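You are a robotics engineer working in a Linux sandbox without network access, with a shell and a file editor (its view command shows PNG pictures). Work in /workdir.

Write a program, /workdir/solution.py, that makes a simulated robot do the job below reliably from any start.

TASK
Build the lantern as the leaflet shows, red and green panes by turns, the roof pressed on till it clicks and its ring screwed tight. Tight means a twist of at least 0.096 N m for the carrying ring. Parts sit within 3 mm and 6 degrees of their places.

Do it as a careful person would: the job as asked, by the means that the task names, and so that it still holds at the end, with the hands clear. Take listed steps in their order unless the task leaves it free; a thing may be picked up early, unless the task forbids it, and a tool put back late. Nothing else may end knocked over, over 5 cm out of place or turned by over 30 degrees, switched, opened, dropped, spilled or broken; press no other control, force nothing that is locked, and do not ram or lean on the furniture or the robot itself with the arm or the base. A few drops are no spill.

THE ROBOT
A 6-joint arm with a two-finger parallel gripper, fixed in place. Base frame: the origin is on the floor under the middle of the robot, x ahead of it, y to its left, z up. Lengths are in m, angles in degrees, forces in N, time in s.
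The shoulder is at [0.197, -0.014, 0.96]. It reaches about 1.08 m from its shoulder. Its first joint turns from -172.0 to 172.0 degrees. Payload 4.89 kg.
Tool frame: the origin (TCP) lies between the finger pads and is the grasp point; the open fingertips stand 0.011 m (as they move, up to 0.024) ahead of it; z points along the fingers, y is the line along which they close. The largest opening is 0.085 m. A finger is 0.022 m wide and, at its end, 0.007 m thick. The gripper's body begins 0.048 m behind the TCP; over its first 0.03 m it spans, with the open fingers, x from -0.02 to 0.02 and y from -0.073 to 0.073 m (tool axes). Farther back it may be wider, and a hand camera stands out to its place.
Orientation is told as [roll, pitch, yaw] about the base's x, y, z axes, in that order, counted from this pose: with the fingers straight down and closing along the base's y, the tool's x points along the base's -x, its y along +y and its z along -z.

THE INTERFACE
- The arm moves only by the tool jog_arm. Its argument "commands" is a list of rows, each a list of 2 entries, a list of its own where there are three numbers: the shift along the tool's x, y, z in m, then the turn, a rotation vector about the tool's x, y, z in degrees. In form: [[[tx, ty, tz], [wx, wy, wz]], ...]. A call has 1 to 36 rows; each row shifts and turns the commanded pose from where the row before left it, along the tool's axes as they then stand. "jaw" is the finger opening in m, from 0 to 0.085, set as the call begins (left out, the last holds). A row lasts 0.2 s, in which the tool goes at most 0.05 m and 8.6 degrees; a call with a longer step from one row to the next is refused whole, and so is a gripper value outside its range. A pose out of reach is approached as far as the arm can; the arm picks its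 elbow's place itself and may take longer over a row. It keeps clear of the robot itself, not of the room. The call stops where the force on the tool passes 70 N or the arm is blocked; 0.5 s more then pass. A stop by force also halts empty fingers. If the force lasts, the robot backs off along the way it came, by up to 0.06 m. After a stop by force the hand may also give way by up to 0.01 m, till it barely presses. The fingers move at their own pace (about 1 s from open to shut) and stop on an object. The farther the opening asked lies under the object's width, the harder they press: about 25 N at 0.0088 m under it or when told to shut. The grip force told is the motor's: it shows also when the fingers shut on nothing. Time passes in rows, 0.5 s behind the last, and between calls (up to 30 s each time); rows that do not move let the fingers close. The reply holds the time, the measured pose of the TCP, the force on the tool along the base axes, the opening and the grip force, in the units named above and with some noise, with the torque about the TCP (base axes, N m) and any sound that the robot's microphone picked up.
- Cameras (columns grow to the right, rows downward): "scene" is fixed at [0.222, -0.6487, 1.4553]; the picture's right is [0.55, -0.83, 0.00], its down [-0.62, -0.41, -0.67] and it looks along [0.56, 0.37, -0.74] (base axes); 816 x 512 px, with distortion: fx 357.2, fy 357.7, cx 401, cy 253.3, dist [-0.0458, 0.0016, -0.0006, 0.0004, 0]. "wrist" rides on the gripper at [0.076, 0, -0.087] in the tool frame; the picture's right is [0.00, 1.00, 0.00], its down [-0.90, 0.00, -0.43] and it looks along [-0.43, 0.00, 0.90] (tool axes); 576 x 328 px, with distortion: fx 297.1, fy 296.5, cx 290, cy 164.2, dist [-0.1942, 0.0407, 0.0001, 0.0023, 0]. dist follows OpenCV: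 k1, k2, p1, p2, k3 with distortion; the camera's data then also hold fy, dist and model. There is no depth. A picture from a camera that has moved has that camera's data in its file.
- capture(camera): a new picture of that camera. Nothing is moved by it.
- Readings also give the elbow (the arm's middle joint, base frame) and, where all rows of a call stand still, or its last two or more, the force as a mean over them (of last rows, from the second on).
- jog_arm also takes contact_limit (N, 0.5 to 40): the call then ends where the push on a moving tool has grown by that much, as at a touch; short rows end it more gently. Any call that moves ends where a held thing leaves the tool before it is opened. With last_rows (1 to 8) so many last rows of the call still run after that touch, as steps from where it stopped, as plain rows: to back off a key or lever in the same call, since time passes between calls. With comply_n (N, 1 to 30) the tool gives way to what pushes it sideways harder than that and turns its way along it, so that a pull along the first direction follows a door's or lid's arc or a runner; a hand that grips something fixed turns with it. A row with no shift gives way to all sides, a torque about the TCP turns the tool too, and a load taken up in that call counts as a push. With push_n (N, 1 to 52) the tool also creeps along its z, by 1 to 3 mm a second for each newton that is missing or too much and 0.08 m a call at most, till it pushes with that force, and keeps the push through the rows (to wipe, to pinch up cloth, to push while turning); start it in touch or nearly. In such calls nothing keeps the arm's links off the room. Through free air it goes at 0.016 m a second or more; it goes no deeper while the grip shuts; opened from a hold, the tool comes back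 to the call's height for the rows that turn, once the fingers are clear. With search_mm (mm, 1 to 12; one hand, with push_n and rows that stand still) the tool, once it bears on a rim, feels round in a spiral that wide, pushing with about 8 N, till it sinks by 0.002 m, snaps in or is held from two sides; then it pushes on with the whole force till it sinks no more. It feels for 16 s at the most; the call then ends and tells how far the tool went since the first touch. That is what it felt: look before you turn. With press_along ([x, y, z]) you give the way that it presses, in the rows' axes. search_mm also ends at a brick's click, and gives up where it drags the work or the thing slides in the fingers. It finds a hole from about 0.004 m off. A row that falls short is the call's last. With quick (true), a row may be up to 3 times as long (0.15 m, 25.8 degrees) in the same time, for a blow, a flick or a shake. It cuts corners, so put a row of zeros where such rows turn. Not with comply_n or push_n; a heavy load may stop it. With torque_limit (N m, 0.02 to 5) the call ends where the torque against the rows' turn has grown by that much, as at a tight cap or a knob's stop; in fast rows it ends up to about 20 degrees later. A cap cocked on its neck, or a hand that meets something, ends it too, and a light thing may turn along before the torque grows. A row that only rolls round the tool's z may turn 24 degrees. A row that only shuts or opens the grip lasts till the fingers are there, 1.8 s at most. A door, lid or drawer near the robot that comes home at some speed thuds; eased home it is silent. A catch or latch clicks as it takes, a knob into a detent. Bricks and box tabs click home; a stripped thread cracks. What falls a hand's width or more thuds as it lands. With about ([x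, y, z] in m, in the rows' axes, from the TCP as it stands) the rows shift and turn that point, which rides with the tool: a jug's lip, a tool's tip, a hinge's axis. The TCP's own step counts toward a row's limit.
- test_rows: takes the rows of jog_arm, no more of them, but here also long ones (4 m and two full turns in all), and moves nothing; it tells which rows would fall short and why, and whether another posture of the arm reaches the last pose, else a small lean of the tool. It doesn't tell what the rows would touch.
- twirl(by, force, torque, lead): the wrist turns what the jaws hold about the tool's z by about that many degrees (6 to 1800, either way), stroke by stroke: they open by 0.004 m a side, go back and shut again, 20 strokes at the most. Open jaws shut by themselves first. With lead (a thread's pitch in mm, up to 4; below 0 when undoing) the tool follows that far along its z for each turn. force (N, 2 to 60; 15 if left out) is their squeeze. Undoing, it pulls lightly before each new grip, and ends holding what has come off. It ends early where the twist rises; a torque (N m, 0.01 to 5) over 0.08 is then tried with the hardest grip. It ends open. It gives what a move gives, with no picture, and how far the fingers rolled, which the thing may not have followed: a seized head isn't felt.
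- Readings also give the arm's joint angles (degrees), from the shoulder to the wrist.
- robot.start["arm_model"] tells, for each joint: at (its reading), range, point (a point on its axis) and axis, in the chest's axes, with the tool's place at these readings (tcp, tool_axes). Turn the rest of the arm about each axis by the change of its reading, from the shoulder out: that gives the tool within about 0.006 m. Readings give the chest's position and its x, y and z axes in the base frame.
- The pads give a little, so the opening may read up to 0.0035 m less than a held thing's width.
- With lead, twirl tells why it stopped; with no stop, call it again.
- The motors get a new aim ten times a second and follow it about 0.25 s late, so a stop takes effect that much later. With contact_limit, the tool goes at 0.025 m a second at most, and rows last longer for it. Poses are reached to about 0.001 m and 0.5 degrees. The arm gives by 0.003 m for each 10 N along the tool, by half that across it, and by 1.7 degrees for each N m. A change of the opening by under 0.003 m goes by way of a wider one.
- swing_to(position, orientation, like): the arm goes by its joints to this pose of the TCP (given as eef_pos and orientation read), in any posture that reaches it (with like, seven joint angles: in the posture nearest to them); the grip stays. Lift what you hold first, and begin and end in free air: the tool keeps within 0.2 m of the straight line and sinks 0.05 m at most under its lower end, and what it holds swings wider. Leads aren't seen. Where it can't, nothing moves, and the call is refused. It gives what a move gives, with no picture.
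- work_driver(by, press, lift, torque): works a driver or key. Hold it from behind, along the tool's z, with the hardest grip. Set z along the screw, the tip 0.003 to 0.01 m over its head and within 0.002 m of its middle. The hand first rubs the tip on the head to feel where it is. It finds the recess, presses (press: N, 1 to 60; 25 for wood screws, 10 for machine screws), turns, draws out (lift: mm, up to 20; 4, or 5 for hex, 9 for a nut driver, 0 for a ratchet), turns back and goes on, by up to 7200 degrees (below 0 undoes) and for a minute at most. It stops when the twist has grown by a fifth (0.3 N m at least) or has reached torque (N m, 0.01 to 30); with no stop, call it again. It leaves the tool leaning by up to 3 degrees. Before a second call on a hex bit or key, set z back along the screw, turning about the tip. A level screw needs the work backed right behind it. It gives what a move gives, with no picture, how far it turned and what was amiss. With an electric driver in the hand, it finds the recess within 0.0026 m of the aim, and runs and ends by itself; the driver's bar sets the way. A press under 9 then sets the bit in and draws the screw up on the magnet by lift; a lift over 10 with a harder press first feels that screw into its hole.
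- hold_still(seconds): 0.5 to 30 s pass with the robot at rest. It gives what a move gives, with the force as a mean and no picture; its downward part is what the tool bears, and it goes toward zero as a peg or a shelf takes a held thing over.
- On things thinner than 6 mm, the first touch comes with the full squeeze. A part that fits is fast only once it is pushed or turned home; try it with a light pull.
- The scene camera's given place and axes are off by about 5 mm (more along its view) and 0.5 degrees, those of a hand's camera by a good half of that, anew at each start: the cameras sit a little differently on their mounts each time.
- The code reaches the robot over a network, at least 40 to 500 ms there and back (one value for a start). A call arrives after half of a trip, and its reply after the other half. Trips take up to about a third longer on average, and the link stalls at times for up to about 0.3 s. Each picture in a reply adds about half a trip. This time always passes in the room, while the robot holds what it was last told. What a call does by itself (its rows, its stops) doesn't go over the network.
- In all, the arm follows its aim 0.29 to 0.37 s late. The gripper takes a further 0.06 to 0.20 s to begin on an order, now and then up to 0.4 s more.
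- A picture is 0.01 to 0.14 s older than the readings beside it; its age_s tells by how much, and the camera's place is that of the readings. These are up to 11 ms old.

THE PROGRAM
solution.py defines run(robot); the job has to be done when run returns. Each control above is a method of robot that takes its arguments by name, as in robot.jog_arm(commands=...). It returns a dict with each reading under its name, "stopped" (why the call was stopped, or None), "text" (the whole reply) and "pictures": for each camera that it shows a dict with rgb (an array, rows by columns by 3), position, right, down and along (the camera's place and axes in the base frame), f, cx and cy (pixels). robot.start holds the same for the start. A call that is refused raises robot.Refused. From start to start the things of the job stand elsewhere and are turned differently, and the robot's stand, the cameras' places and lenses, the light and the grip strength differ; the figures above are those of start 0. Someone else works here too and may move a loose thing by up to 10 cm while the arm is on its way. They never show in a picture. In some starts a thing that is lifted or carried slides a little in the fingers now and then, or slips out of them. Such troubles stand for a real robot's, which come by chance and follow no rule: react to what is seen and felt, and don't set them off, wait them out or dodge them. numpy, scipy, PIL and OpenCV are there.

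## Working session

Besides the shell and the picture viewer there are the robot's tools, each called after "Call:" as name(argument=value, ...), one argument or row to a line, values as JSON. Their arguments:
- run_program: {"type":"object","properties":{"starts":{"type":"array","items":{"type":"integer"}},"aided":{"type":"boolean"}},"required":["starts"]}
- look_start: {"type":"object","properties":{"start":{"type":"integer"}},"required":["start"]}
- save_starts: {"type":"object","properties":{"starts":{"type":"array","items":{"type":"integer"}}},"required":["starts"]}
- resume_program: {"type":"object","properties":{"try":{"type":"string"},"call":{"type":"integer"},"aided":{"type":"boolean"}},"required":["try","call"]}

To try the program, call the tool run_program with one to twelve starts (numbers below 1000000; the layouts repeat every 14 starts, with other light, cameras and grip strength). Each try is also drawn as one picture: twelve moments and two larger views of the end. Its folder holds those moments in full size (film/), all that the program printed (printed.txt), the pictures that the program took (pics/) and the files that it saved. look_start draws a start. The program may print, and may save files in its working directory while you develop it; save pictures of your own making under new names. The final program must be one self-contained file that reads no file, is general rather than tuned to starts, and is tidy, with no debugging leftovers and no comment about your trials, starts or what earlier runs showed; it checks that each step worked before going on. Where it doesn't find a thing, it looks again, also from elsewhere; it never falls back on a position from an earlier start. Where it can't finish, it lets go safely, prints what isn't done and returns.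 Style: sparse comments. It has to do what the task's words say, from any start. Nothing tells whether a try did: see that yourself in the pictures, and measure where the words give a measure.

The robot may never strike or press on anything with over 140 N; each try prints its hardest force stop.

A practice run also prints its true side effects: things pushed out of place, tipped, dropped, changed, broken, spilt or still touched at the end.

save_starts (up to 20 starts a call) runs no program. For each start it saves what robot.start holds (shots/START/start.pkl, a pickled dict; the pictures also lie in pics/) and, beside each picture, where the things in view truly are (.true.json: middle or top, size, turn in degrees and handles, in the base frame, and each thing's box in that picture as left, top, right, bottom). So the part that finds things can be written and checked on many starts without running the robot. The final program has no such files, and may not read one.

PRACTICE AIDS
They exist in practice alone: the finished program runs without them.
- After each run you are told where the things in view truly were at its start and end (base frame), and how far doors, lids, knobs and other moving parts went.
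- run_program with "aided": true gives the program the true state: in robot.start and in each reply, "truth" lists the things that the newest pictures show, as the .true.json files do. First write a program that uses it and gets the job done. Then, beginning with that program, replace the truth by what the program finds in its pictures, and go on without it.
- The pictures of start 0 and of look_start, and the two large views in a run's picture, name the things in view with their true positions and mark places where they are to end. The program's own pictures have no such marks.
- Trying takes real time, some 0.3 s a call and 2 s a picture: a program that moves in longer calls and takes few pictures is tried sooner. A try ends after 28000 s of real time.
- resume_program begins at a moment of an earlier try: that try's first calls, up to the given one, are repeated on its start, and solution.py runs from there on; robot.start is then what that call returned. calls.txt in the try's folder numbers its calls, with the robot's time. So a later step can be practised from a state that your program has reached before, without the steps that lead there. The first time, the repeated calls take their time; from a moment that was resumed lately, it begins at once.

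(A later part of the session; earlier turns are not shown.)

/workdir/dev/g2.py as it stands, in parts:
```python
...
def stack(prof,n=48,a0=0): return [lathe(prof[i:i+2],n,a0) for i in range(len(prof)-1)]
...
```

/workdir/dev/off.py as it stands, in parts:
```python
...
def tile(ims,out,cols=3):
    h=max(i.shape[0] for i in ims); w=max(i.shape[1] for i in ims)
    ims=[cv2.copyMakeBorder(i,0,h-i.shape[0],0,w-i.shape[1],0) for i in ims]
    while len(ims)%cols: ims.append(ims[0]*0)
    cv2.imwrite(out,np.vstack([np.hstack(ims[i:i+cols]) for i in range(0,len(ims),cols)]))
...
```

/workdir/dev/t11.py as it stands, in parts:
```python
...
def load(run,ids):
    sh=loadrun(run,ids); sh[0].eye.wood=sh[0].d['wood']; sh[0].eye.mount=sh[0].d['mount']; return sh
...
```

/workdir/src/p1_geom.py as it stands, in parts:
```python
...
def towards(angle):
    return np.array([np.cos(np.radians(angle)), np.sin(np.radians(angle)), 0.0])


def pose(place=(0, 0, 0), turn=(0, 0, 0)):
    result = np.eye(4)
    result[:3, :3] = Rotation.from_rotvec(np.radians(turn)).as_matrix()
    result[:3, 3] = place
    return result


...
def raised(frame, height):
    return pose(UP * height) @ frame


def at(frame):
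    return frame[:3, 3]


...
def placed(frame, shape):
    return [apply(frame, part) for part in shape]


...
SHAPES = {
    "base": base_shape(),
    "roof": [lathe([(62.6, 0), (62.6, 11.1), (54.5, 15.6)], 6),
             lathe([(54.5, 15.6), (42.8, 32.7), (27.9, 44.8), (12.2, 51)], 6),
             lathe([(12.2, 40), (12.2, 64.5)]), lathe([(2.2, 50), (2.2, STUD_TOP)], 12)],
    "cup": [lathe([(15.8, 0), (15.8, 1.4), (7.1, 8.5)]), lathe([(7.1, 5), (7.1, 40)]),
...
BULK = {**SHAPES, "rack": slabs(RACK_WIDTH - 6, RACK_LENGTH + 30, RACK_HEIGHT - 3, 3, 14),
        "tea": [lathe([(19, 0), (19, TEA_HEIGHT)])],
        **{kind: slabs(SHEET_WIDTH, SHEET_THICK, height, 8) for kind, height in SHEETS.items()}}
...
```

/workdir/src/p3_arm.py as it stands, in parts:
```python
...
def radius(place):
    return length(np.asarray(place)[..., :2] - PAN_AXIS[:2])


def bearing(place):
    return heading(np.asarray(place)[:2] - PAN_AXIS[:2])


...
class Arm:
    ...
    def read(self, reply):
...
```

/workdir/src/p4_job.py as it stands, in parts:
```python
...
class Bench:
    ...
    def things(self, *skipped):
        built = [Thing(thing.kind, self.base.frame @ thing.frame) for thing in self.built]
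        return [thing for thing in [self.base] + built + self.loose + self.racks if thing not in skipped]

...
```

```bash
cd /workdir; cat dev/x_drop.py; cat dev/wrap.py; cat dev/t16.py; cat dev/t12.py; cat dev/build.py; cat dev/sh.sh
```

```text
# deliberate drops, to exercise the recovery
_D = {'done': set(), 'plan': {}, 'rnd': None, 'n': 0}
PHASES = ['low', 'near', 'near', 'carry', 'carry', 'carry', 'hover', 'inside']
CHANCE = {'cup': .4, 'tea': .4, 'red': .2, 'green': .2, 'band': .2, 'roof': .3, 'ring': .5}
def _drop(job, phase):
    arm = job.arm; arm.holding = False
    _log('DROP', job.held.kind, phase, _f(arm.tool @ job.held.hold))
    arm.jog([STILL] * 3, opening=arm.opening + 10)
    raise Lost('test drop')
_deliver, _lower = Job.deliver, Job.lower_into
def _deliver2(self, local, turns, entry):
    thing, arm = self.held, self.arm
    if _D['rnd'] is None: _D['rnd'] = np.random.default_rng(int(abs(at(self.bench.base.frame)).sum() * 1000) + SEED)
    rnd = _D['rnd']
    if id(thing) not in _D['done']:
        _D['done'].add(id(thing))
        if rnd.random() < CHANCE[thing.kind]:
            phase = rnd.choice(PHASES); way = (self.bench.base.place - at(arm.tool)) * (1, 1, 0)
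            if phase == 'low':
                arm.move(raised(arm.tool, rnd.uniform(0, 90)), 25); _drop(self, phase)
            if phase in ('near', 'carry'):
                self.rise()
                d = rnd.uniform(8, 40) if phase == 'near' else rnd.uniform(40, max(length(way) - 20, 50))
                arm.move(pose(way / length(way) * d) @ arm.tool @ pose(turn=(0, 0, rnd.uniform(-25, 25)))); _drop(self, phase)
            _D['plan'][id(thing)] = phase
    return _deliver(self, local, turns, entry)
def _lower2(self, seat, entry):
    phase = _D['plan'].pop(id(self.held), None)
    if phase == 'hover': _drop(self, phase)
    if phase == 'inside':
        self.arm.settle(raised(seat @ inverse(self.held.hold), entry + 9), length(at(self.held.hold)))
        self.arm.feel(-UP, [(9 + entry * _D['rnd'].uniform(0, .7), 3)], 4); _drop(self, phase)
    return _lower(self, seat, entry)
Job.deliver, Job.lower_into = _deliver2, _lower2
SEED = 1


# ---- development logging ----
import pickle as _pk, time as _tm, traceback as _tb
_JT = open('joints.txt', 'w', buffering=1); _LOG = open('log.txt', 'w', buffering=1); _S = {'n': 0, 'd': 0, 't': 0, 'calls': -1, 'truth': {}}
np.set_printoptions(precision=2, suppress=True, linewidth=220)
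def _f(v):
    if isinstance(v, Thing): return '%s@%s' % (v.kind, _f(v.frame))
    if isinstance(v, np.ndarray) and v.shape == (4, 4): return '<%.1f %.1f %.1f y%.1f t%.1f>' % (*at(v), yaw_of(v), np.degrees(np.arccos(min(abs(v[2, 2]), 1))))
    if isinstance(v, np.ndarray): return str(v) if v.size < 13 else '..'
    if isinstance(v, (float, np.floating)): return '%.2f' % v
    if isinstance(v, (tuple, list)): return '(' + ','.join(_f(x) for x in v) + ')' if len(v) < 5 else '..'
    if isinstance(v, (int, str, bool, type(None), np.integer, np.bool_)): return str(v)
    return '.'
def _log(*a): print('%6.1f #%d' % (_S['t'], _S['calls']), ' ' * _S['d'] + ' '.join(map(str, a)), file=_LOG)
def _trace(owner, name, enter=False, extra=None):
    fn = owner[name] if isinstance(owner, dict) else getattr(owner, name)
    def w(*a, **k):
        args = ','.join(_f(x) for x in a if _f(x) != '.')
        if enter: _log('>' + name, args)
        _S['d'] += 1
        try: r = fn(*a, **k)
        except Exception as e:
            _S['d'] -= 1; _log('!' + name, type(e).__name__, e); raise
        _S['d'] -= 1
        if not enter or r is not None: _log(name, args if not enter else '', '->', _f(r), extra(a, r) if extra else '')
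        return r
    if isinstance(owner, dict): owner[name] = w
    else: setattr(owner, name, w)
_refine = refine
def refine(*a, **k):
    r = _refine(*a, **k)
    if not _S.get('quiet'): _log('refine', _f(r[0]), r[1], 'd' + _f(inverse(a[2]) @ r[0]))
    return r
_locate = locate
def locate(*a):
    _S['quiet'] = 1
    _pk.dump(dict(kind=a[0], n=_S['n'], count=len(a[1]), z=a[2].z, centre=a[3].place([a[3].count / 2] * 2), known=a[4]), open('loc_%03d.pkl' % _S['n'], 'wb'))
    try: return _locate(*a)
    finally: _S['quiet'] = 0
_trace(globals(), 'sight_sheet', extra=lambda a, r: 'd' + _f(at(inverse(a[1]) @ r[0])))
for _n in 'survey seek_base measure_base find sight grip set_down drag_base lower_into deliver install press_roof screw_ring tighten give_up recover'.split(): _trace(Job, _n, enter=True)
for _n in 'base_stayed mean_twist close_on'.split(): _trace(Job, _n)
for _n in 'detect locate resting_place choose_site'.split(): _trace(Bench, _n)
_trace(Bench, 'rest', extra=lambda a, r: _f(a[1]) + ' mid' + _f(np.vstack(a[1].parts()).mean(0)))
_trace(Job, 'let_go', extra=lambda a, r: 'F' + _f(a[0].arm.force))
_trace(Arm, 'feel', extra=lambda a, r: _f(a[0].tool) + ' F' + _f(a[0].force)); _trace(Arm, 'grip')
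_trace(Arm, 'settle', extra=lambda a, r: 'miss' + _f(apply(a[1], (0, 0, a[2] if len(a) > 2 else 20)) - apply(a[0].tool, (0, 0, a[2] if len(a) > 2 else 20))))
_read = Arm.read
def _read2(self, reply):
    _read(self, reply); _S['rep'] = reply; _S['t'] = reply['time']; _S['calls'] += 1
    odd = {k: v for k, v in reply.items() if k not in ('stopped', 'text', 'time', 'eef_pos', 'orientation', 'ft_force', 'wrist_torque', 'gripper_width', 'grasp_force', 'joint angles', 'elbow', "joints allow a turn about the tool's z of", 'chest position', 'chest axes', 'truth', 'pictures', 'mean force', 'arm_model') and not k.startswith('stopped') and 'so far' not in k}
    if odd or (self.stopped and 'as much as was asked' not in self.stopped): _log('**', self.stopped.split('; the comm')[0], odd, _f(self.tool), 'w%.1f' % self.opening)
    _JT.write('%.1f #%d %s %s w%.1f F%s T%s %s\n' % (_S['t'], _S['calls'], _f(self.tool), reply['joint angles'], self.opening, reply.get('mean force', reply['ft_force']), reply['wrist_torque'], self.stopped[:60]))
    if abs(reply['joint angles'][6] - Posture(self.tool).roll) > 3: _log('** roll', reply['joint angles'], Posture(self.tool).roll)
Arm.read = _read2
def _truth(ts):
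    for t in ts:
        n = t['name']; c = np.array(t['centre']) * 1000; sheet = 'pane' in n or 'band' in n
        old = _S['truth'].setdefault(n, [])
        if not sheet: del old[:-1]
        if not any(length(c - o) < 1.8 and abs(t['tilt'] - ot) < 3 for o, ot in old):
            if not sheet or t['tilt'] > 2 or not any(abs(c[2] - z) < 1.1 for z in (779, 762)): _log('TRUTH', n, c, 'yaw', t['yaw'], 'tilt', t['tilt'])
            old.append((c, t['tilt']))
_run = run
def run(robot):
    class R:
        Refused = robot.Refused; start = robot.start
        def __getattr__(self, n): return getattr(robot, n)
        def capture(self, **k):
            rep = robot.capture(**k); d = dict(rep['pictures'][k['camera']])
            _truth(rep.get('truth') or []); _S['calls'] += 1; out = rep; rep = {**_S['rep'], **rep}
            Rm = Rotation.from_euler('xyz', rep['orientation'], degrees=True).as_matrix() @ np.diag([-1., 1, -1])
            d.update(p=np.array(rep['eef_pos']), R=Rm, rep={a: b for a, b in rep.items() if a != 'pictures'}, mount=_S['eye'].mount, wood=_S['eye'].wood)
            _pk.dump(d, open('snap_%03d_x.pkl' % _S['n'], 'wb')); _log('snap', _S['n']); _S['n'] += 1
            return out
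    _init = Eye.__init__
    def _i(self): _init(self); _S['eye'] = self
    Eye.__init__ = _i
    t0 = _tm.time()
    try: _run(R())
    except Exception: _tb.print_exc(); _log(_tb.format_exc())
    _log('END real %.0f s, cpu %.0f' % (_tm.time() - t0, _tm.process_time()), 'mount', _f(at(_S['eye'].mount)))
# Monte Carlo: can the planner get a fallen part back?
exec(open('/workdir/dev/t7.py').read().rsplit("if __name"+"__",1)[0])
from multiprocessing import Pool
from collections import Counter
ATT={'cup':[('side',pose((0,0,15.5),(79.5,0,0)))],'ring':[('side',pose((0,0,10),(103,0,0))),('side2',pose((0,0,10),(0,82,0))),('up',np.eye(4))],
     'red':[('flat',pose((0,0,1.5),(90,0,0)))]*2+[('up',np.eye(4))],'band':[('flat',pose((0,0,1.5),(90,0,0))),('up',np.eye(4))],'tea':[('up',np.eye(4))],'roof':[('up',np.eye(4))]}
ATT['green']=ATT['red']
def state(st):
    j=mk(st); j.loose.append(Thing('ring',standing([*(min((t.place for t in j.loose if t.kind=='roof'),key=length)[:2]+(-137,-48)),740],20)))
    for a in range(10):
        lanes=j.lanes()
        if j.good_sites(j.base.place) and not len(lanes): break
        small=[t for t in j.loose if t.kind in('cup','tea','ring') and j.plan(t)]; p=j.choose_site(lanes,*small)
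        first=[t for t in small if j.must_go_first(t,p)]
        if first: shift(j,min(first,key=lambda t:radius(t.place)),np.vstack([lanes,np.c_[p,np.tile((85,0),(16,1))]])); continue
        j.base.frame=standing([*p[-1],740],yaw_of(j.base.frame))
    return j
def trial(a):
    st,seed=a; r=np.random.default_rng(seed*100+st); j=state(st); out=[]
    for k,local,*_ in STEPS:
        t=min((t for t in j.loose if t.kind==k),key=lambda t:radius(t.place)); home,rack=t.frame,t.rack
        if r.random()<(1 if k in('cup','ring') else .35):
            obs=j.obstacles(t)
            for n in range(60):
                name,A=ATT[k][r.integers(len(ATT[k]))]; u=r.random()**2
                F=standing(np.r_[(at(home)*(1-u)+j.base.place*u)[:2]+r.normal(size=2)*22,740],r.uniform(0,360))@A
                F=pose(np.r_[-(np.vstack(placed(F,SHAPES[k])).mean(0)-at(F))[:2],0])@F
                for lift in (0,16):
                    G=raised(F,lift); P=apply(G,probes(BULK[k],300)); d=length(P[:,None,:2]-obs[:,:2])-obs[:,2]+1.5
                    free=not((d<0)&(P[:,2:]<obs[:,3])).any() and j.table.allows(P[:,:2],0).all()
                    if free and (lift==0 or (name=='flat' and any((abs(apply(inverse(q.frame),P.mean(0))[:2])<(26,115)).all() for q in j.racks))): break
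                    free=False
                if free: break
            else: continue
            t.frame,t.rack=G,None; res='ok'
            for n in range(4):
                g=j.plan(t)
                if g is None: res='base' if j.plan(t,j.base) else 'other' if any(j.plan(t,o) for o in j.loose if o is not t and o.kind not in SHEETS) else 'NONE'; break
                if t.upright and lean_of(g.tool)<2: break
                t.hold=inverse(g.tool)@t.frame; t.width=g.width; s=j.resting_place(t,NO_OBSTACLES)
                if s is None: res='NOREST'; break
                t.frame=s
            else: res='LOOP'
            out.append((k if k!='green' else 'red',name+'+rack'*(lift>0),res,n))
            if res not in('ok','base','other'): pickle.dump((st,k,G,[(o.kind,o.frame) for o in j.things(t)]),open(f'/tmp/mc_{st}_{seed}_{len(out)}.pkl','wb'))
        t.frame,t.rack=home,rack; j.add(t,local)
    return out
if __name__=='__main__':
    os.system('rm -f /tmp/mc_*')
    with Pool(2) as p: R=[x for o in p.map(trial,[(st,s) for s in range(int(sys.argv[1])) for st in range(14)],1) for x in o]
    for key in sorted({x[:2] for x in R}): print(key,dict(Counter(x[2]+(str(x[3]) if x[2]=='ok' else '') for x in R if x[:2]==key)))
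# t12.py [kinds/run patterns]: replays locate on saved loc_*.pkl
exec(open('/workdir/dev/dr.py').read())
from multiprocessing import Pool
def cases():
    for f in sorted(glob.glob('runs/*/loc_*.pkl')):
        d=pickle.load(open(f,'rb')); d['run']=f.split('/')[1]; yield d
    for d in drops():
        tr=[np.array(x['centre'])*1000 for x in json.load(open(f"shots/{int(d['run'][9:])%14}/pics/000_scene.true.json"))['things']]
        kn=[]
        for a,F in d['known']:
            F=F.copy()
            if a in SHEETS: F[:2,3]=min(tr,key=lambda c:length(c[:2]-F[:2,3]))[:2]+.7
            kn.append((a,F))
        yield dict(run=d['run'],n=d['n'],count=4,kind=d['kind'],z=d['z'],centre=d['centre'],known=kn,old=1)
def prep(d):
    eye=Eye(); sh=loadrun(d['run'],range(d['n']-d['count'],d['n']),eye); eye.mount,eye.wood=sh[0].d['mount'],sh[0].d['wood']
    ov=loadrun(d['run'],range(8),eye) if len(glob.glob(f"runs/{d['run']}/snap_00[0-7]*"))==8 else sh
    tb=Table.__new__(Table); tb.grid=Grid(np.mean([at(s.tool) for s in ov],0),620,3); tb.z=d['z']; tb.chart(ov)
    return sh,tb
def one(d):
    cv2.setNumThreads(1); k=d['kind']; sh,tb=prep(d); t0=time.time()
    H={'cup':50.2,'ring':48.5,'tea':17,'roof':73.5,**SHEETS}[k]
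    T=[t for s in sh for t in (s.d['rep'].get('truth') or []) if t['name']==NAME[k] and not any(a==k and length(apply(F,(0,0,H/2))-np.array(t['centre'])*1000)<7 for a,F in d['known'])]
    sc,F=locate(k,sh,tb,Grid(d['centre'],140,2.5) if d['count']==4 else tb.grid,d['known'])
    o='%s:%d/%d %s => %.2f'%(d['run'].replace('_start','s'),d['n'],d['count'],k,sc)
    if F is None: return o,[]
    c=apply(F,(0,0,H/2)); tilt=np.degrees(np.arccos(min(abs(F[2,2]),1)))
    t=min(T,key=lambda t:length(np.array(t['centre'])*1000-c)) if T else None
    o+=' tilt %.0f '%tilt+(f"{t['tilt']} {(c-np.array(t['centre'])*1000).round(1)}" if t else f'unseen {c.round()}')+' %.0fs'%(time.time()-t0)
    ims=[]
    for s in sh[1:4:2]:
        im=bgr(s); cs=cv2.findContours(s.silhouette(placed(F,SHAPES[k])).astype(np.uint8),cv2.RETR_LIST,cv2.CHAIN_APPROX_NONE)[0]; cv2.drawContours(im,cs,-1,(255,0,255),1)
        im=cv2.getRectSubPix(im,(110,110),tuple(map(float,np.clip(s.pixel(c),0,(575,327))))); cv2.putText(im,o.split()[0],(2,10),0,.33,(0,255,255),1); ims.append(im)
    return o,ims
if __name__=='__main__':
    kinds=[a for a in sys.argv[1:] if a in NAME]; pats=[a for a in sys.argv[1:] if a not in NAME]
    C=[d for d in cases() if (not kinds or d['kind'] in kinds) and (not pats or any(p in '%s:%d/'%(d['run'],d['n']) for p in pats))]
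    with Pool(os.cpu_count()) as p: R=p.map(one,C,1)
    for o,_ in R: print(o)
    tile([i for _,ims in R for i in ims],'v/a.png',14)
import glob,sys,os
os.chdir('/workdir')
s=''.join(open(f).read() for f in sorted(glob.glob('src/p*.py')))
if len(sys.argv)>1:
    s+=open('dev/wrap.py').read()
    for f in sys.argv[2:]: s+=open(f).read()
open('solution.py','w').write(s); compile(s,'solution.py','exec'); print(len(s.splitlines()),'lines')
#!/bin/bash
f=/workdir/runs/$1/log.txt
flt() { grep -v -E "\*\* +\{'hardest|as much as was asked \{'hardest" $f; }
if [ "$2" = "" ]; then flt | grep -E "\*\*|!|END|>seek|>drag|>set_down|Trace|Error|File|Stopped|>install|rest |locate|DROP|SKIP|close_on.*False|lower_into  -> False|TRUTH.*tilt ([1-9][0-9]|[3-9])" | grep -v -E "!take|!install|!deliver|!grip|!close_on|!lower|!set_down|'snap'|slipped out|Lost it isn't where it stood$^" | sed -E 's/ t0\.[0-9]>/>/g; s/>install ([a-z]*).*/>\1/; s/ +/ /g; s/stopped in row//; s/locate.*-> /locate /; s/rest .*None/rest/; s/close_on.*->/close_on/; s/\.[0-9]+ #/ #/; s/; the fingers.*//' | cut -c1-130 | awk '{ if ($3 ~ /^>(cup|tea|red|green|band|roof|ring)$/) printf "%s@%d ", $3, $1; else printf "\n%s\n", $0 }' | grep -v '^$' | head -${N:-30}
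else flt | awk -v a=$2 -v b=${3:-1e9} '$1>=a && $1<=b' | grep -v -E ">sight|sight  ->" | sed 's/ t0\.[0-9]>/>/g; s/sight_sheet .*-> (/sheet (/; s/settle .*None/settle/; s/feel .*->/feel/; s/locate.*-> /locate /; s/rest .*None/rest/; s/  */ /g' | cut -c1-150 | head -${N:-45}; fi
```

```bash
cd /workdir; cat dev/t14.py; cat dev/t7.py; cat dev/dr.py | head -40; nproc
```

```text
exec(open('/workdir/dev/t12.py').read().rsplit("if __name"+"__",1)[0])
def bench(run,n):
    d=pickle.load(open(f'runs/{run}/loc_{n:03d}.pkl','rb')); d['run']=run; sh,tb=prep(d)
    b=Bench(); b.table=tb
    for k,F in d['known']:
        t=Thing(k,F)
        if k=='base': b.base=t
        elif k=='rack': b.racks.append(t)
        else: b.loose.append(t)
    sc,F=locate(d['kind'],sh,tb,Grid(d['centre'],140,2.5),d['known']); t=Thing(d['kind'],pose(d['centre'].tolist()+[740])); b.loose.append(t); b.rest(t,F)
    return b,t,sh
def draw(b,tools=(),name='v/a.png'):
    im=np.full((700,900,3),255,np.uint8); P=lambda p:(int(450-(p[1]+330)),int(700-(p[0]-450)))
    for x,y,r,top in b.obstacles(): cv2.circle(im,P((x,y)),int(r),(0,int(min(255,(top-740)*2)),0),1)
    for T in tools:
        for x,y,z,r in all_balls(T,hand_balls(60)): cv2.circle(im,P((x,y)),int(r),(255,0,0) if z-r<860 else (255,200,200),1)
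    cv2.imwrite(name,im)
if __name__=='__main__':
    b,t,sh=bench('024_start37',19); g=b.plan(t); print(g.tool.round(2),g.opening,Posture(g.tool).chain,Posture(g.tool).roll)
    for o in b.things(t):
        c=clearance(g.tool,hand_balls(g.opening),columns(placed(o.frame,BULK[o.kind])),80)
        if c<80: print(o.kind,o.place,c)
    rim=b.table.leaflet_rim(); print('leaflet',clearance(g.tool,hand_balls(g.opening),np.c_[rim,np.tile((8,1020),(len(rim),1))],80),'lowest',lowest(g.tool,hand_balls(60),True))
    b2,t2,_=bench('024_start37',25); draw(b2,[g.tool])
exec(open('/workdir/dev/off.py').read())
class FT:
    z=740.; grid=Grid((620,-370),620,3)
    def allows(s,p,m=6): p=np.asarray(p); return (p[...,0]-p[...,1])/2**.5>s.edge+m
    def leaflet_rim(s): return np.zeros((0,2))
def mk(st):
    j=Bench(); j.table=FT(); tr=[]
    for n,c,y in truth(st):
        k={'lantern base':'base','lantern roof':'roof','candle cup':'cup','tea light':'tea','pierced band':'band','carrying ring':'ring'}.get(n,n.split()[0])
        if k not in SHAPES: continue
        t=Thing(k,standing([c[0],c[1],748 if k in SHEETS else 740],y))
        if k=='base': j.base=t
        else: j.loose.append(t)
    for ks in (('red','green'),('band',)):
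        ss=[t for t in j.loose if t.kind in ks]; r=Thing('rack',standing(np.mean([t.place for t in ss],0)-8*UP,-45)); j.racks.append(r)
        for t in ss: t.rack=r
    j.table.edge=min((t.place[0]-t.place[1])/2**.5 for t in j.loose+[j.base])-60
    return j
def shift(j,t,avoid=NO_OBSTACLES):
    g=j.plan(t)
    if g is None: return f' {t.kind}:NONE'
    t.hold=inverse(g.tool)@t.frame; t.width=g.width
    if t.rack: j.slots.append(copy(t))
    sl=t.kind in SHEETS and j.empty_slot(t)
    if sl: t.frame=sl.frame; return f' {t.kind}:l{lean_of(g.tool):.0f},slot'
    s=j.resting_place(t,avoid)
    if s is None: return f' {t.kind}:NOREST'
    o=f' {t.kind}:l{lean_of(g.tool):.0f},{length(at(s)-t.place):.0f}'; t.frame=s; t.rack=None; return o
def sim(j):
    out=''
    for a in range(10):
        lanes=j.lanes()
        if j.good_sites(j.base.place) and not len(lanes): break
        small=[t for t in j.loose if t.kind in('cup','tea','ring') and j.plan(t)]; p=j.choose_site(lanes,*small)
        first=[t for t in small if j.must_go_first(t,p)]
        if first: out+=shift(j,min(first,key=lambda t:radius(t.place)),np.vstack([lanes,np.c_[p,np.tile((85,0),(16,1))]])); continue
        g=j.base_grasp(np.r_[p[-1]-p[0],0]); out+=f' {"park" if len(lanes) else "drag"} {length(p[-1]-p[0]):.0f} l{lean_of(g.tool):.0f}'
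        j.base.frame=standing([*p[-1],740],yaw_of(j.base.frame))
    else: out+=' LOOP'
    out+=' |'
    for k,*_ in STEPS:
        ts=[t for t in j.loose if t.kind==k]
        if not ts: continue
        t=min(ts,key=lambda t:radius(t.place)); g=j.plan(t)
        if g is None or lean_of(g.tool)>1: out+=shift(j,t)
        if t.rack: j.slots.append(copy(t))
        j.loose.remove(t)
    return out
if __name__=='__main__':
  for st in range(14):
    j=mk(st); t0=time.time()
    try: print(st,sim(j),round(time.time()-t0,1))
    except Trouble as e: print(st,e)
exec(open('/workdir/dev/off.py').read())
NAME={'band':'pierced band','red':'red glass pane','green':'green glass pane','ring':'carrying ring','cup':'candle cup','tea':'tea light','roof':'lantern roof'}
def drops(pat='016'):
    for r in sorted(glob.glob(f'runs/{pat}*')):
        run=os.path.basename(r)
        for f in sorted(glob.glob(r+'/drop_*.pkl')):
            d=pickle.load(open(f,'rb')); eye=Eye(); sh=loadrun(run,range(d['n']-4,d['n']),eye); eye.mount,eye.wood=sh[0].d['mount'],sh[0].d['wood']
            T=[t for s in sh for t in s.d['rep']['truth'] if t['name']==NAME[d['kind']] and not any(k==d['kind'] and length(at(F)[:2]-np.array(t['centre'][:2])*1000)<7 for k,F in d['known'])]
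            d.update(run=run,shots=sh,truth=min(T,key=lambda t:length(np.array(t['centre'][:2])*1000-d['centre'][:2])) if T else None)
            yield d
2
```

```bash
cd /workdir; python3 - <<'E'
import re
s=open('dev/t16.py').read()
s=s.replace("pose((0,0,10),(103,0,0))","pose((0,0,10),(99.5,0,0))")
s=s.replace("                for lift in (0,16):","                F=raised(F,740-np.vstack(placed(F,BULK[k]))[:,2].min())\n                for lift in (0,16):")
s=s.replace("if res not in('ok','base','other'): pickle.dump((st,k,G,[(o.kind,o.frame) for o in j.things(t)])","if res not in('ok','base'): pickle.dump((st,k,G,[(o.kind,o.frame) for o in j.things(t)],res,name,n)")
open('dev/t16.py','w').write(s)
E
cat > dev/t17.py <<'E'
# draws the failed Monte-Carlo cases
exec(open('/workdir/dev/t7.py').read().rsplit("if __name"+"__",1)[0])
ims=[]
for f in sorted(glob.glob('/tmp/mc_*.pkl'))[:24]:
    st,k,G,known,res,name,n=pickle.load(open(f,'rb')); im=np.full((240,240,3),255,np.uint8); c=at(G)
    P=lambda p:np.stack([120-(p[...,1]-c[1])*.8,120-(p[...,0]-c[0])*.8],-1).astype(np.int32)
    for kk,F in known+[('*',G)]:
        col={'*':(255,0,255),'red':(0,0,255),'green':(0,160,0),'band':(120,120,120),'rack':(200,200,150)}.get(kk,(0,170,220))
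        for part in placed(F,SHAPES[k if kk=='*' else kk]): cv2.polylines(im,[cv2.convexHull(P(part))],True,col,1)
    cv2.arrowedLine(im,(215,215),tuple(map(int,np.array([215,215])-20*towards(bearing(c))[1::-1])),(0,0,0),1)
    cv2.putText(im,f'{f[8:-4]} {k} {name} {res}{n} r{radius(c):.0f}',(2,10),0,.38,(0,0,0),1); cv2.rectangle(im,(0,0),(239,239),(0,0,0)); ims.append(im)
tile(ims,'v/a.png',6)
E
python3 dev/build.py; time python3 dev/t16.py 4; python3 dev/t17.py
```

```text
1623 lines
('band', 'flat') {'ok1': 11, 'ok2': 15}
('band', 'flat+rack') {'ok2': 14, 'ok1': 25}
('band', 'up') {'ok0': 39, 'ok1': 9, 'NONE': 10, 'base': 1}
('cup', 'side') {'ok1': 33, 'NONE': 3, 'ok2': 20}
('red', 'flat') {'ok2': 21, 'NONE': 2, 'ok1': 2, 'base': 1}
('red', 'flat+rack') {'ok1': 23, 'NOREST': 1, 'ok2': 47, 'NONE': 6}
('red', 'up') {'ok0': 19, 'base': 2, 'NONE': 2, 'ok1': 4}
('ring', 'side') {'ok1': 9, 'ok2': 4, 'NONE': 1}
('ring', 'side2') {'ok1': 19, 'ok2': 2}
('ring', 'up') {'ok0': 18, 'NONE': 2, 'ok1': 1}
('roof', 'up') {'ok0': 16}
('tea', 'up') {'ok0': 19, 'ok1': 5}
real	1m46.528s
user	3m29.711s
sys	0m0.686s
```

View /workdir/v/a.png

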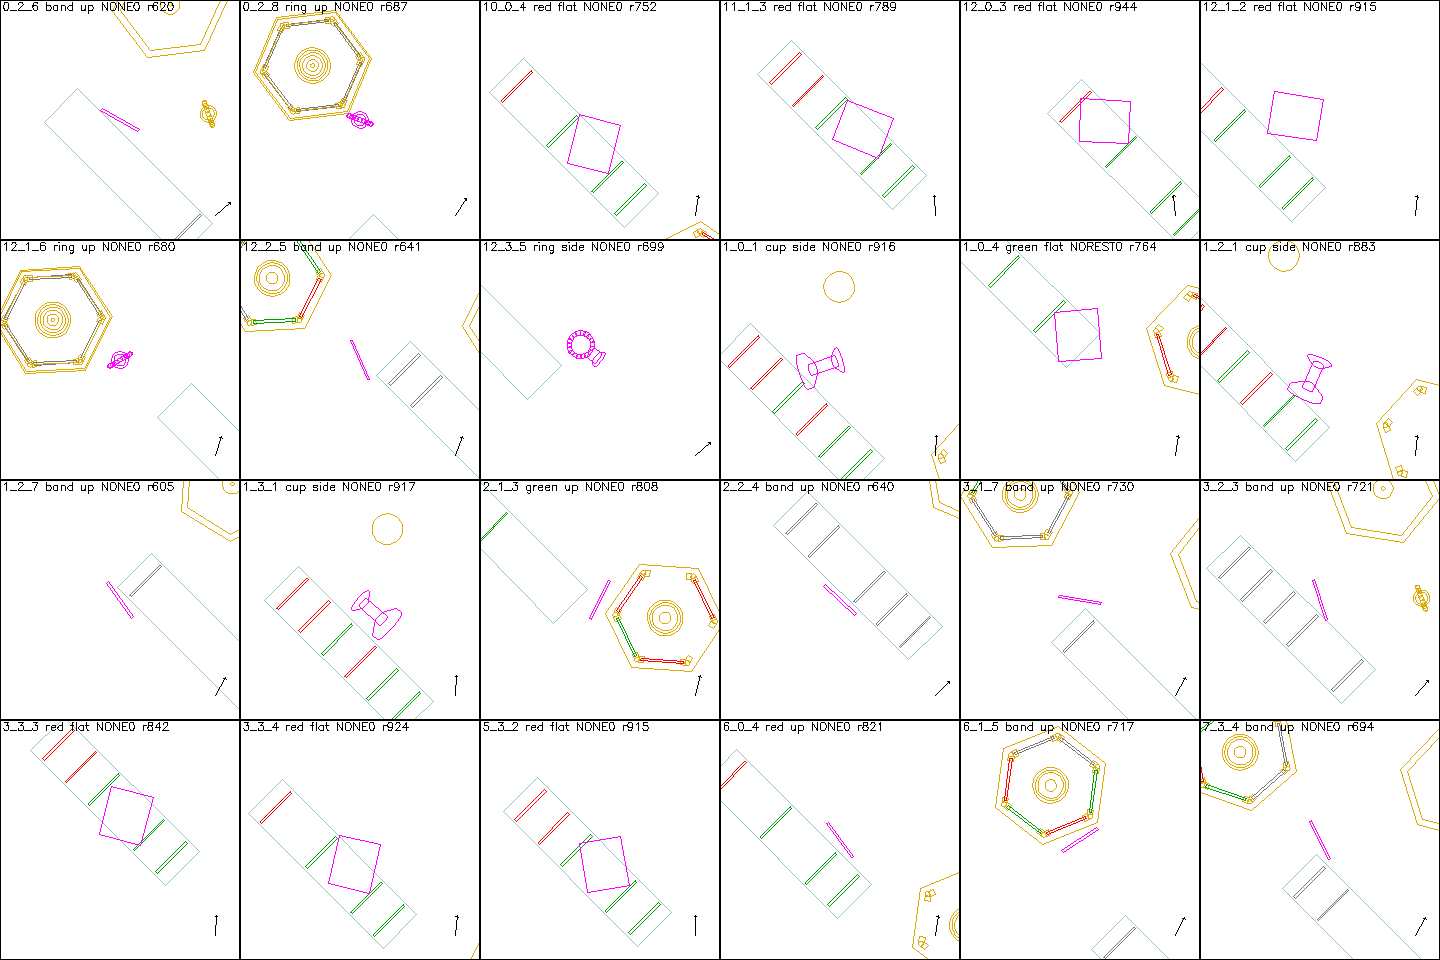

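```bash
cd /workdir; cat dev/off.py; cat dev/sn.py; python3 - <<'E'
import json
for st in (0,9):
    for t in json.load(open(f'shots/{st}/pics/000_scene.true.json'))['things']:
        if 'pane' not in t['name'] and 'band' not in t['name']: print(st,{k:v for k,v in t.items() if k in('name','centre','size','yaw','tilt','top')})
E
ls runs | tail -32 | tr '\n' ' '
```

```text
import glob,pickle,os,sys,json,time
os.chdir('/workdir')
for f in sorted(glob.glob('src/p*.py')): exec(compile(open(f).read(),f,'exec'))
np.set_printoptions(precision=2,suppress=True,linewidth=200)
def loadrun(run,ids=None,eye=None,tag=None):
    fs=sorted(glob.glob(f'runs/{run}/snap_*.pkl'))
    if ids is not None: fs=[f for f in fs if int(os.path.basename(f)[5:8]) in ids]
    if tag: fs=[f for f in fs if tag in os.path.basename(f)]
    new=eye is None; eye=eye or Eye(); out=[]
    for f in fs:
        d=pickle.load(open(f,'rb')); T=np.eye(4); T[:3,:3]=d['R']; T[:3,3]=d['p']*1000
        s=Shot(d,T,d['rep']['gripper_width']*1000,eye); s.tag=os.path.basename(f)[5:-4]; s.d=d; out.append(s)
    if new: eye.wood=wood_colour(out[:8])
    return out
def truth(s):
    T=json.load(open(f'shots/{s%14}/pics/000_scene.true.json'))['things']
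    return [(t['name'],np.array(t['centre'])*1000,t['yaw']) for t in T]
def tile(ims,out,cols=3):
    h=max(i.shape[0] for i in ims); w=max(i.shape[1] for i in ims)
    ims=[cv2.copyMakeBorder(i,0,h-i.shape[0],0,w-i.shape[1],0) for i in ims]
    while len(ims)%cols: ims.append(ims[0]*0)
    cv2.imwrite(out,np.vstack([np.hstack(ims[i:i+cols]) for i in range(0,len(ims),cols)]))
def bgr(s): return s.rgb[:,:,::-1].astype(np.uint8).copy()
def masks(s):
    im=np.zeros(s.rgb.shape,np.float32)
    for k,c in dict(wood=(30,50,80),pale=(255,120,0),brass=(0,220,255),red=(0,0,255),green=(0,200,0),white=(255,255,255)).items():
        m=s[k][...,None]; im=im*(1-m)+m*np.array(c)
    im=im.astype(np.uint8)
    cs=cv2.findContours((s.seen<.5).astype(np.uint8),cv2.RETR_LIST,cv2.CHAIN_APPROX_NONE)[0]; cv2.drawContours(im,cs,-1,(255,0,255),1)
    return im
def draw(shot,frames,sc=1.5,im=None):
    im=cv2.resize(bgr(shot),None,fx=sc,fy=sc,interpolation=cv2.INTER_CUBIC) if im is None else im
    for shape,F in frames:
        if isinstance(shape,str): shape=SHAPES[shape]
        for p in (outline(shot,[apply(F,q) for q in shape],gap=2)[1]+.5)*sc-.5: cv2.circle(im,tuple(np.round(p).astype(int)),0,(255,255,0),-1)
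    return im
def ps(F): return '%7.2f %7.2f %7.2f yaw %6.2f'%(*at(F),yaw_of(F))
def hs(eye): return np.r_[at(eye.mount),turn_between(np.eye(4),eye.mount)]
# sn.py out cols scale RUN:id[,id..] ...   montage of snaps
import sys,pickle,cv2,numpy as np
out,cols,sc=sys.argv[1],int(sys.argv[2]),float(sys.argv[3]); ims=[]
for a in sys.argv[4:]:
    r,ids=a.split(':')
    for i in ids.split(','):
        d=pickle.load(open(f'/workdir/runs/{r}/snap_{int(i):03d}_x.pkl','rb')); im=cv2.resize(d['rgb'][:,:,::-1].copy(),None,fx=sc,fy=sc,interpolation=cv2.INTER_CUBIC if sc>1 else cv2.INTER_AREA)
        cv2.putText(im,f'{r[:3]}s{r[9:]}:{i}',(3,14),0,.45,(0,255,255),1); ims.append(im)
while len(ims)%cols: ims.append(ims[0]*0)
cv2.imwrite('/workdir/v/'+out,np.vstack([np.hstack(ims[i:i+cols]) for i in range(0,len(ims),cols)]))
0 {'name': 'lantern base', 'centre': [0.681, -0.349, 0.795], 'size': [0.13, 0.15, 0.11], 'yaw': -113.0, 'tilt': 0}
0 {'name': 'candle cup', 'centre': [0.898, -0.125, 0.765], 'size': [0.045, 0.045, 0.05], 'yaw': -2.0, 'tilt': 0}
0 {'name': 'tea light', 'centre': [0.859, -0.205, 0.748], 'size': [0.038, 0.038, 0.017], 'yaw': -41.0, 'tilt': 0}
0 {'name': 'lantern roof', 'centre': [0.6, -0.54, 0.777], 'size': [0.126, 0.145, 0.074], 'yaw': 127.0, 'tilt': 0}
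9 {'name': 'lantern base', 'centre': [0.748, -0.218, 0.795], 'size': [0.13, 0.15, 0.11], 'yaw': 151.0, 'tilt': 0}
9 {'name': 'candle cup', 'centre': [0.896, -0.425, 0.765], 'size': [0.045, 0.045, 0.05], 'yaw': -104.0, 'tilt': 0}
9 {'name': 'tea light', 'centre': [0.911, -0.247, 0.748], 'size': [0.038, 0.038, 0.017], 'yaw': 19.0, 'tilt': 0}
9 {'name': 'lantern roof', 'centre': [0.711, -0.488, 0.777], 'size': [0.126, 0.145, 0.074], 'yaw': -150.0, 'tilt': 0}
015_start4 015_start5 015_start6 015_start7 015_start8 015_start9 016_start18 016_start22 016_start27 016_start28 017_start1 017_start12 017_start2 017_start3 017_start5 017_start9 018_start9 019_start9 020_start9 021_start9 022_start9 023_start9 024_start29 024_start30 024_start31 024_start33 024_start34 024_start35 024_start37 024_start39 024_start40 024_start41 
```

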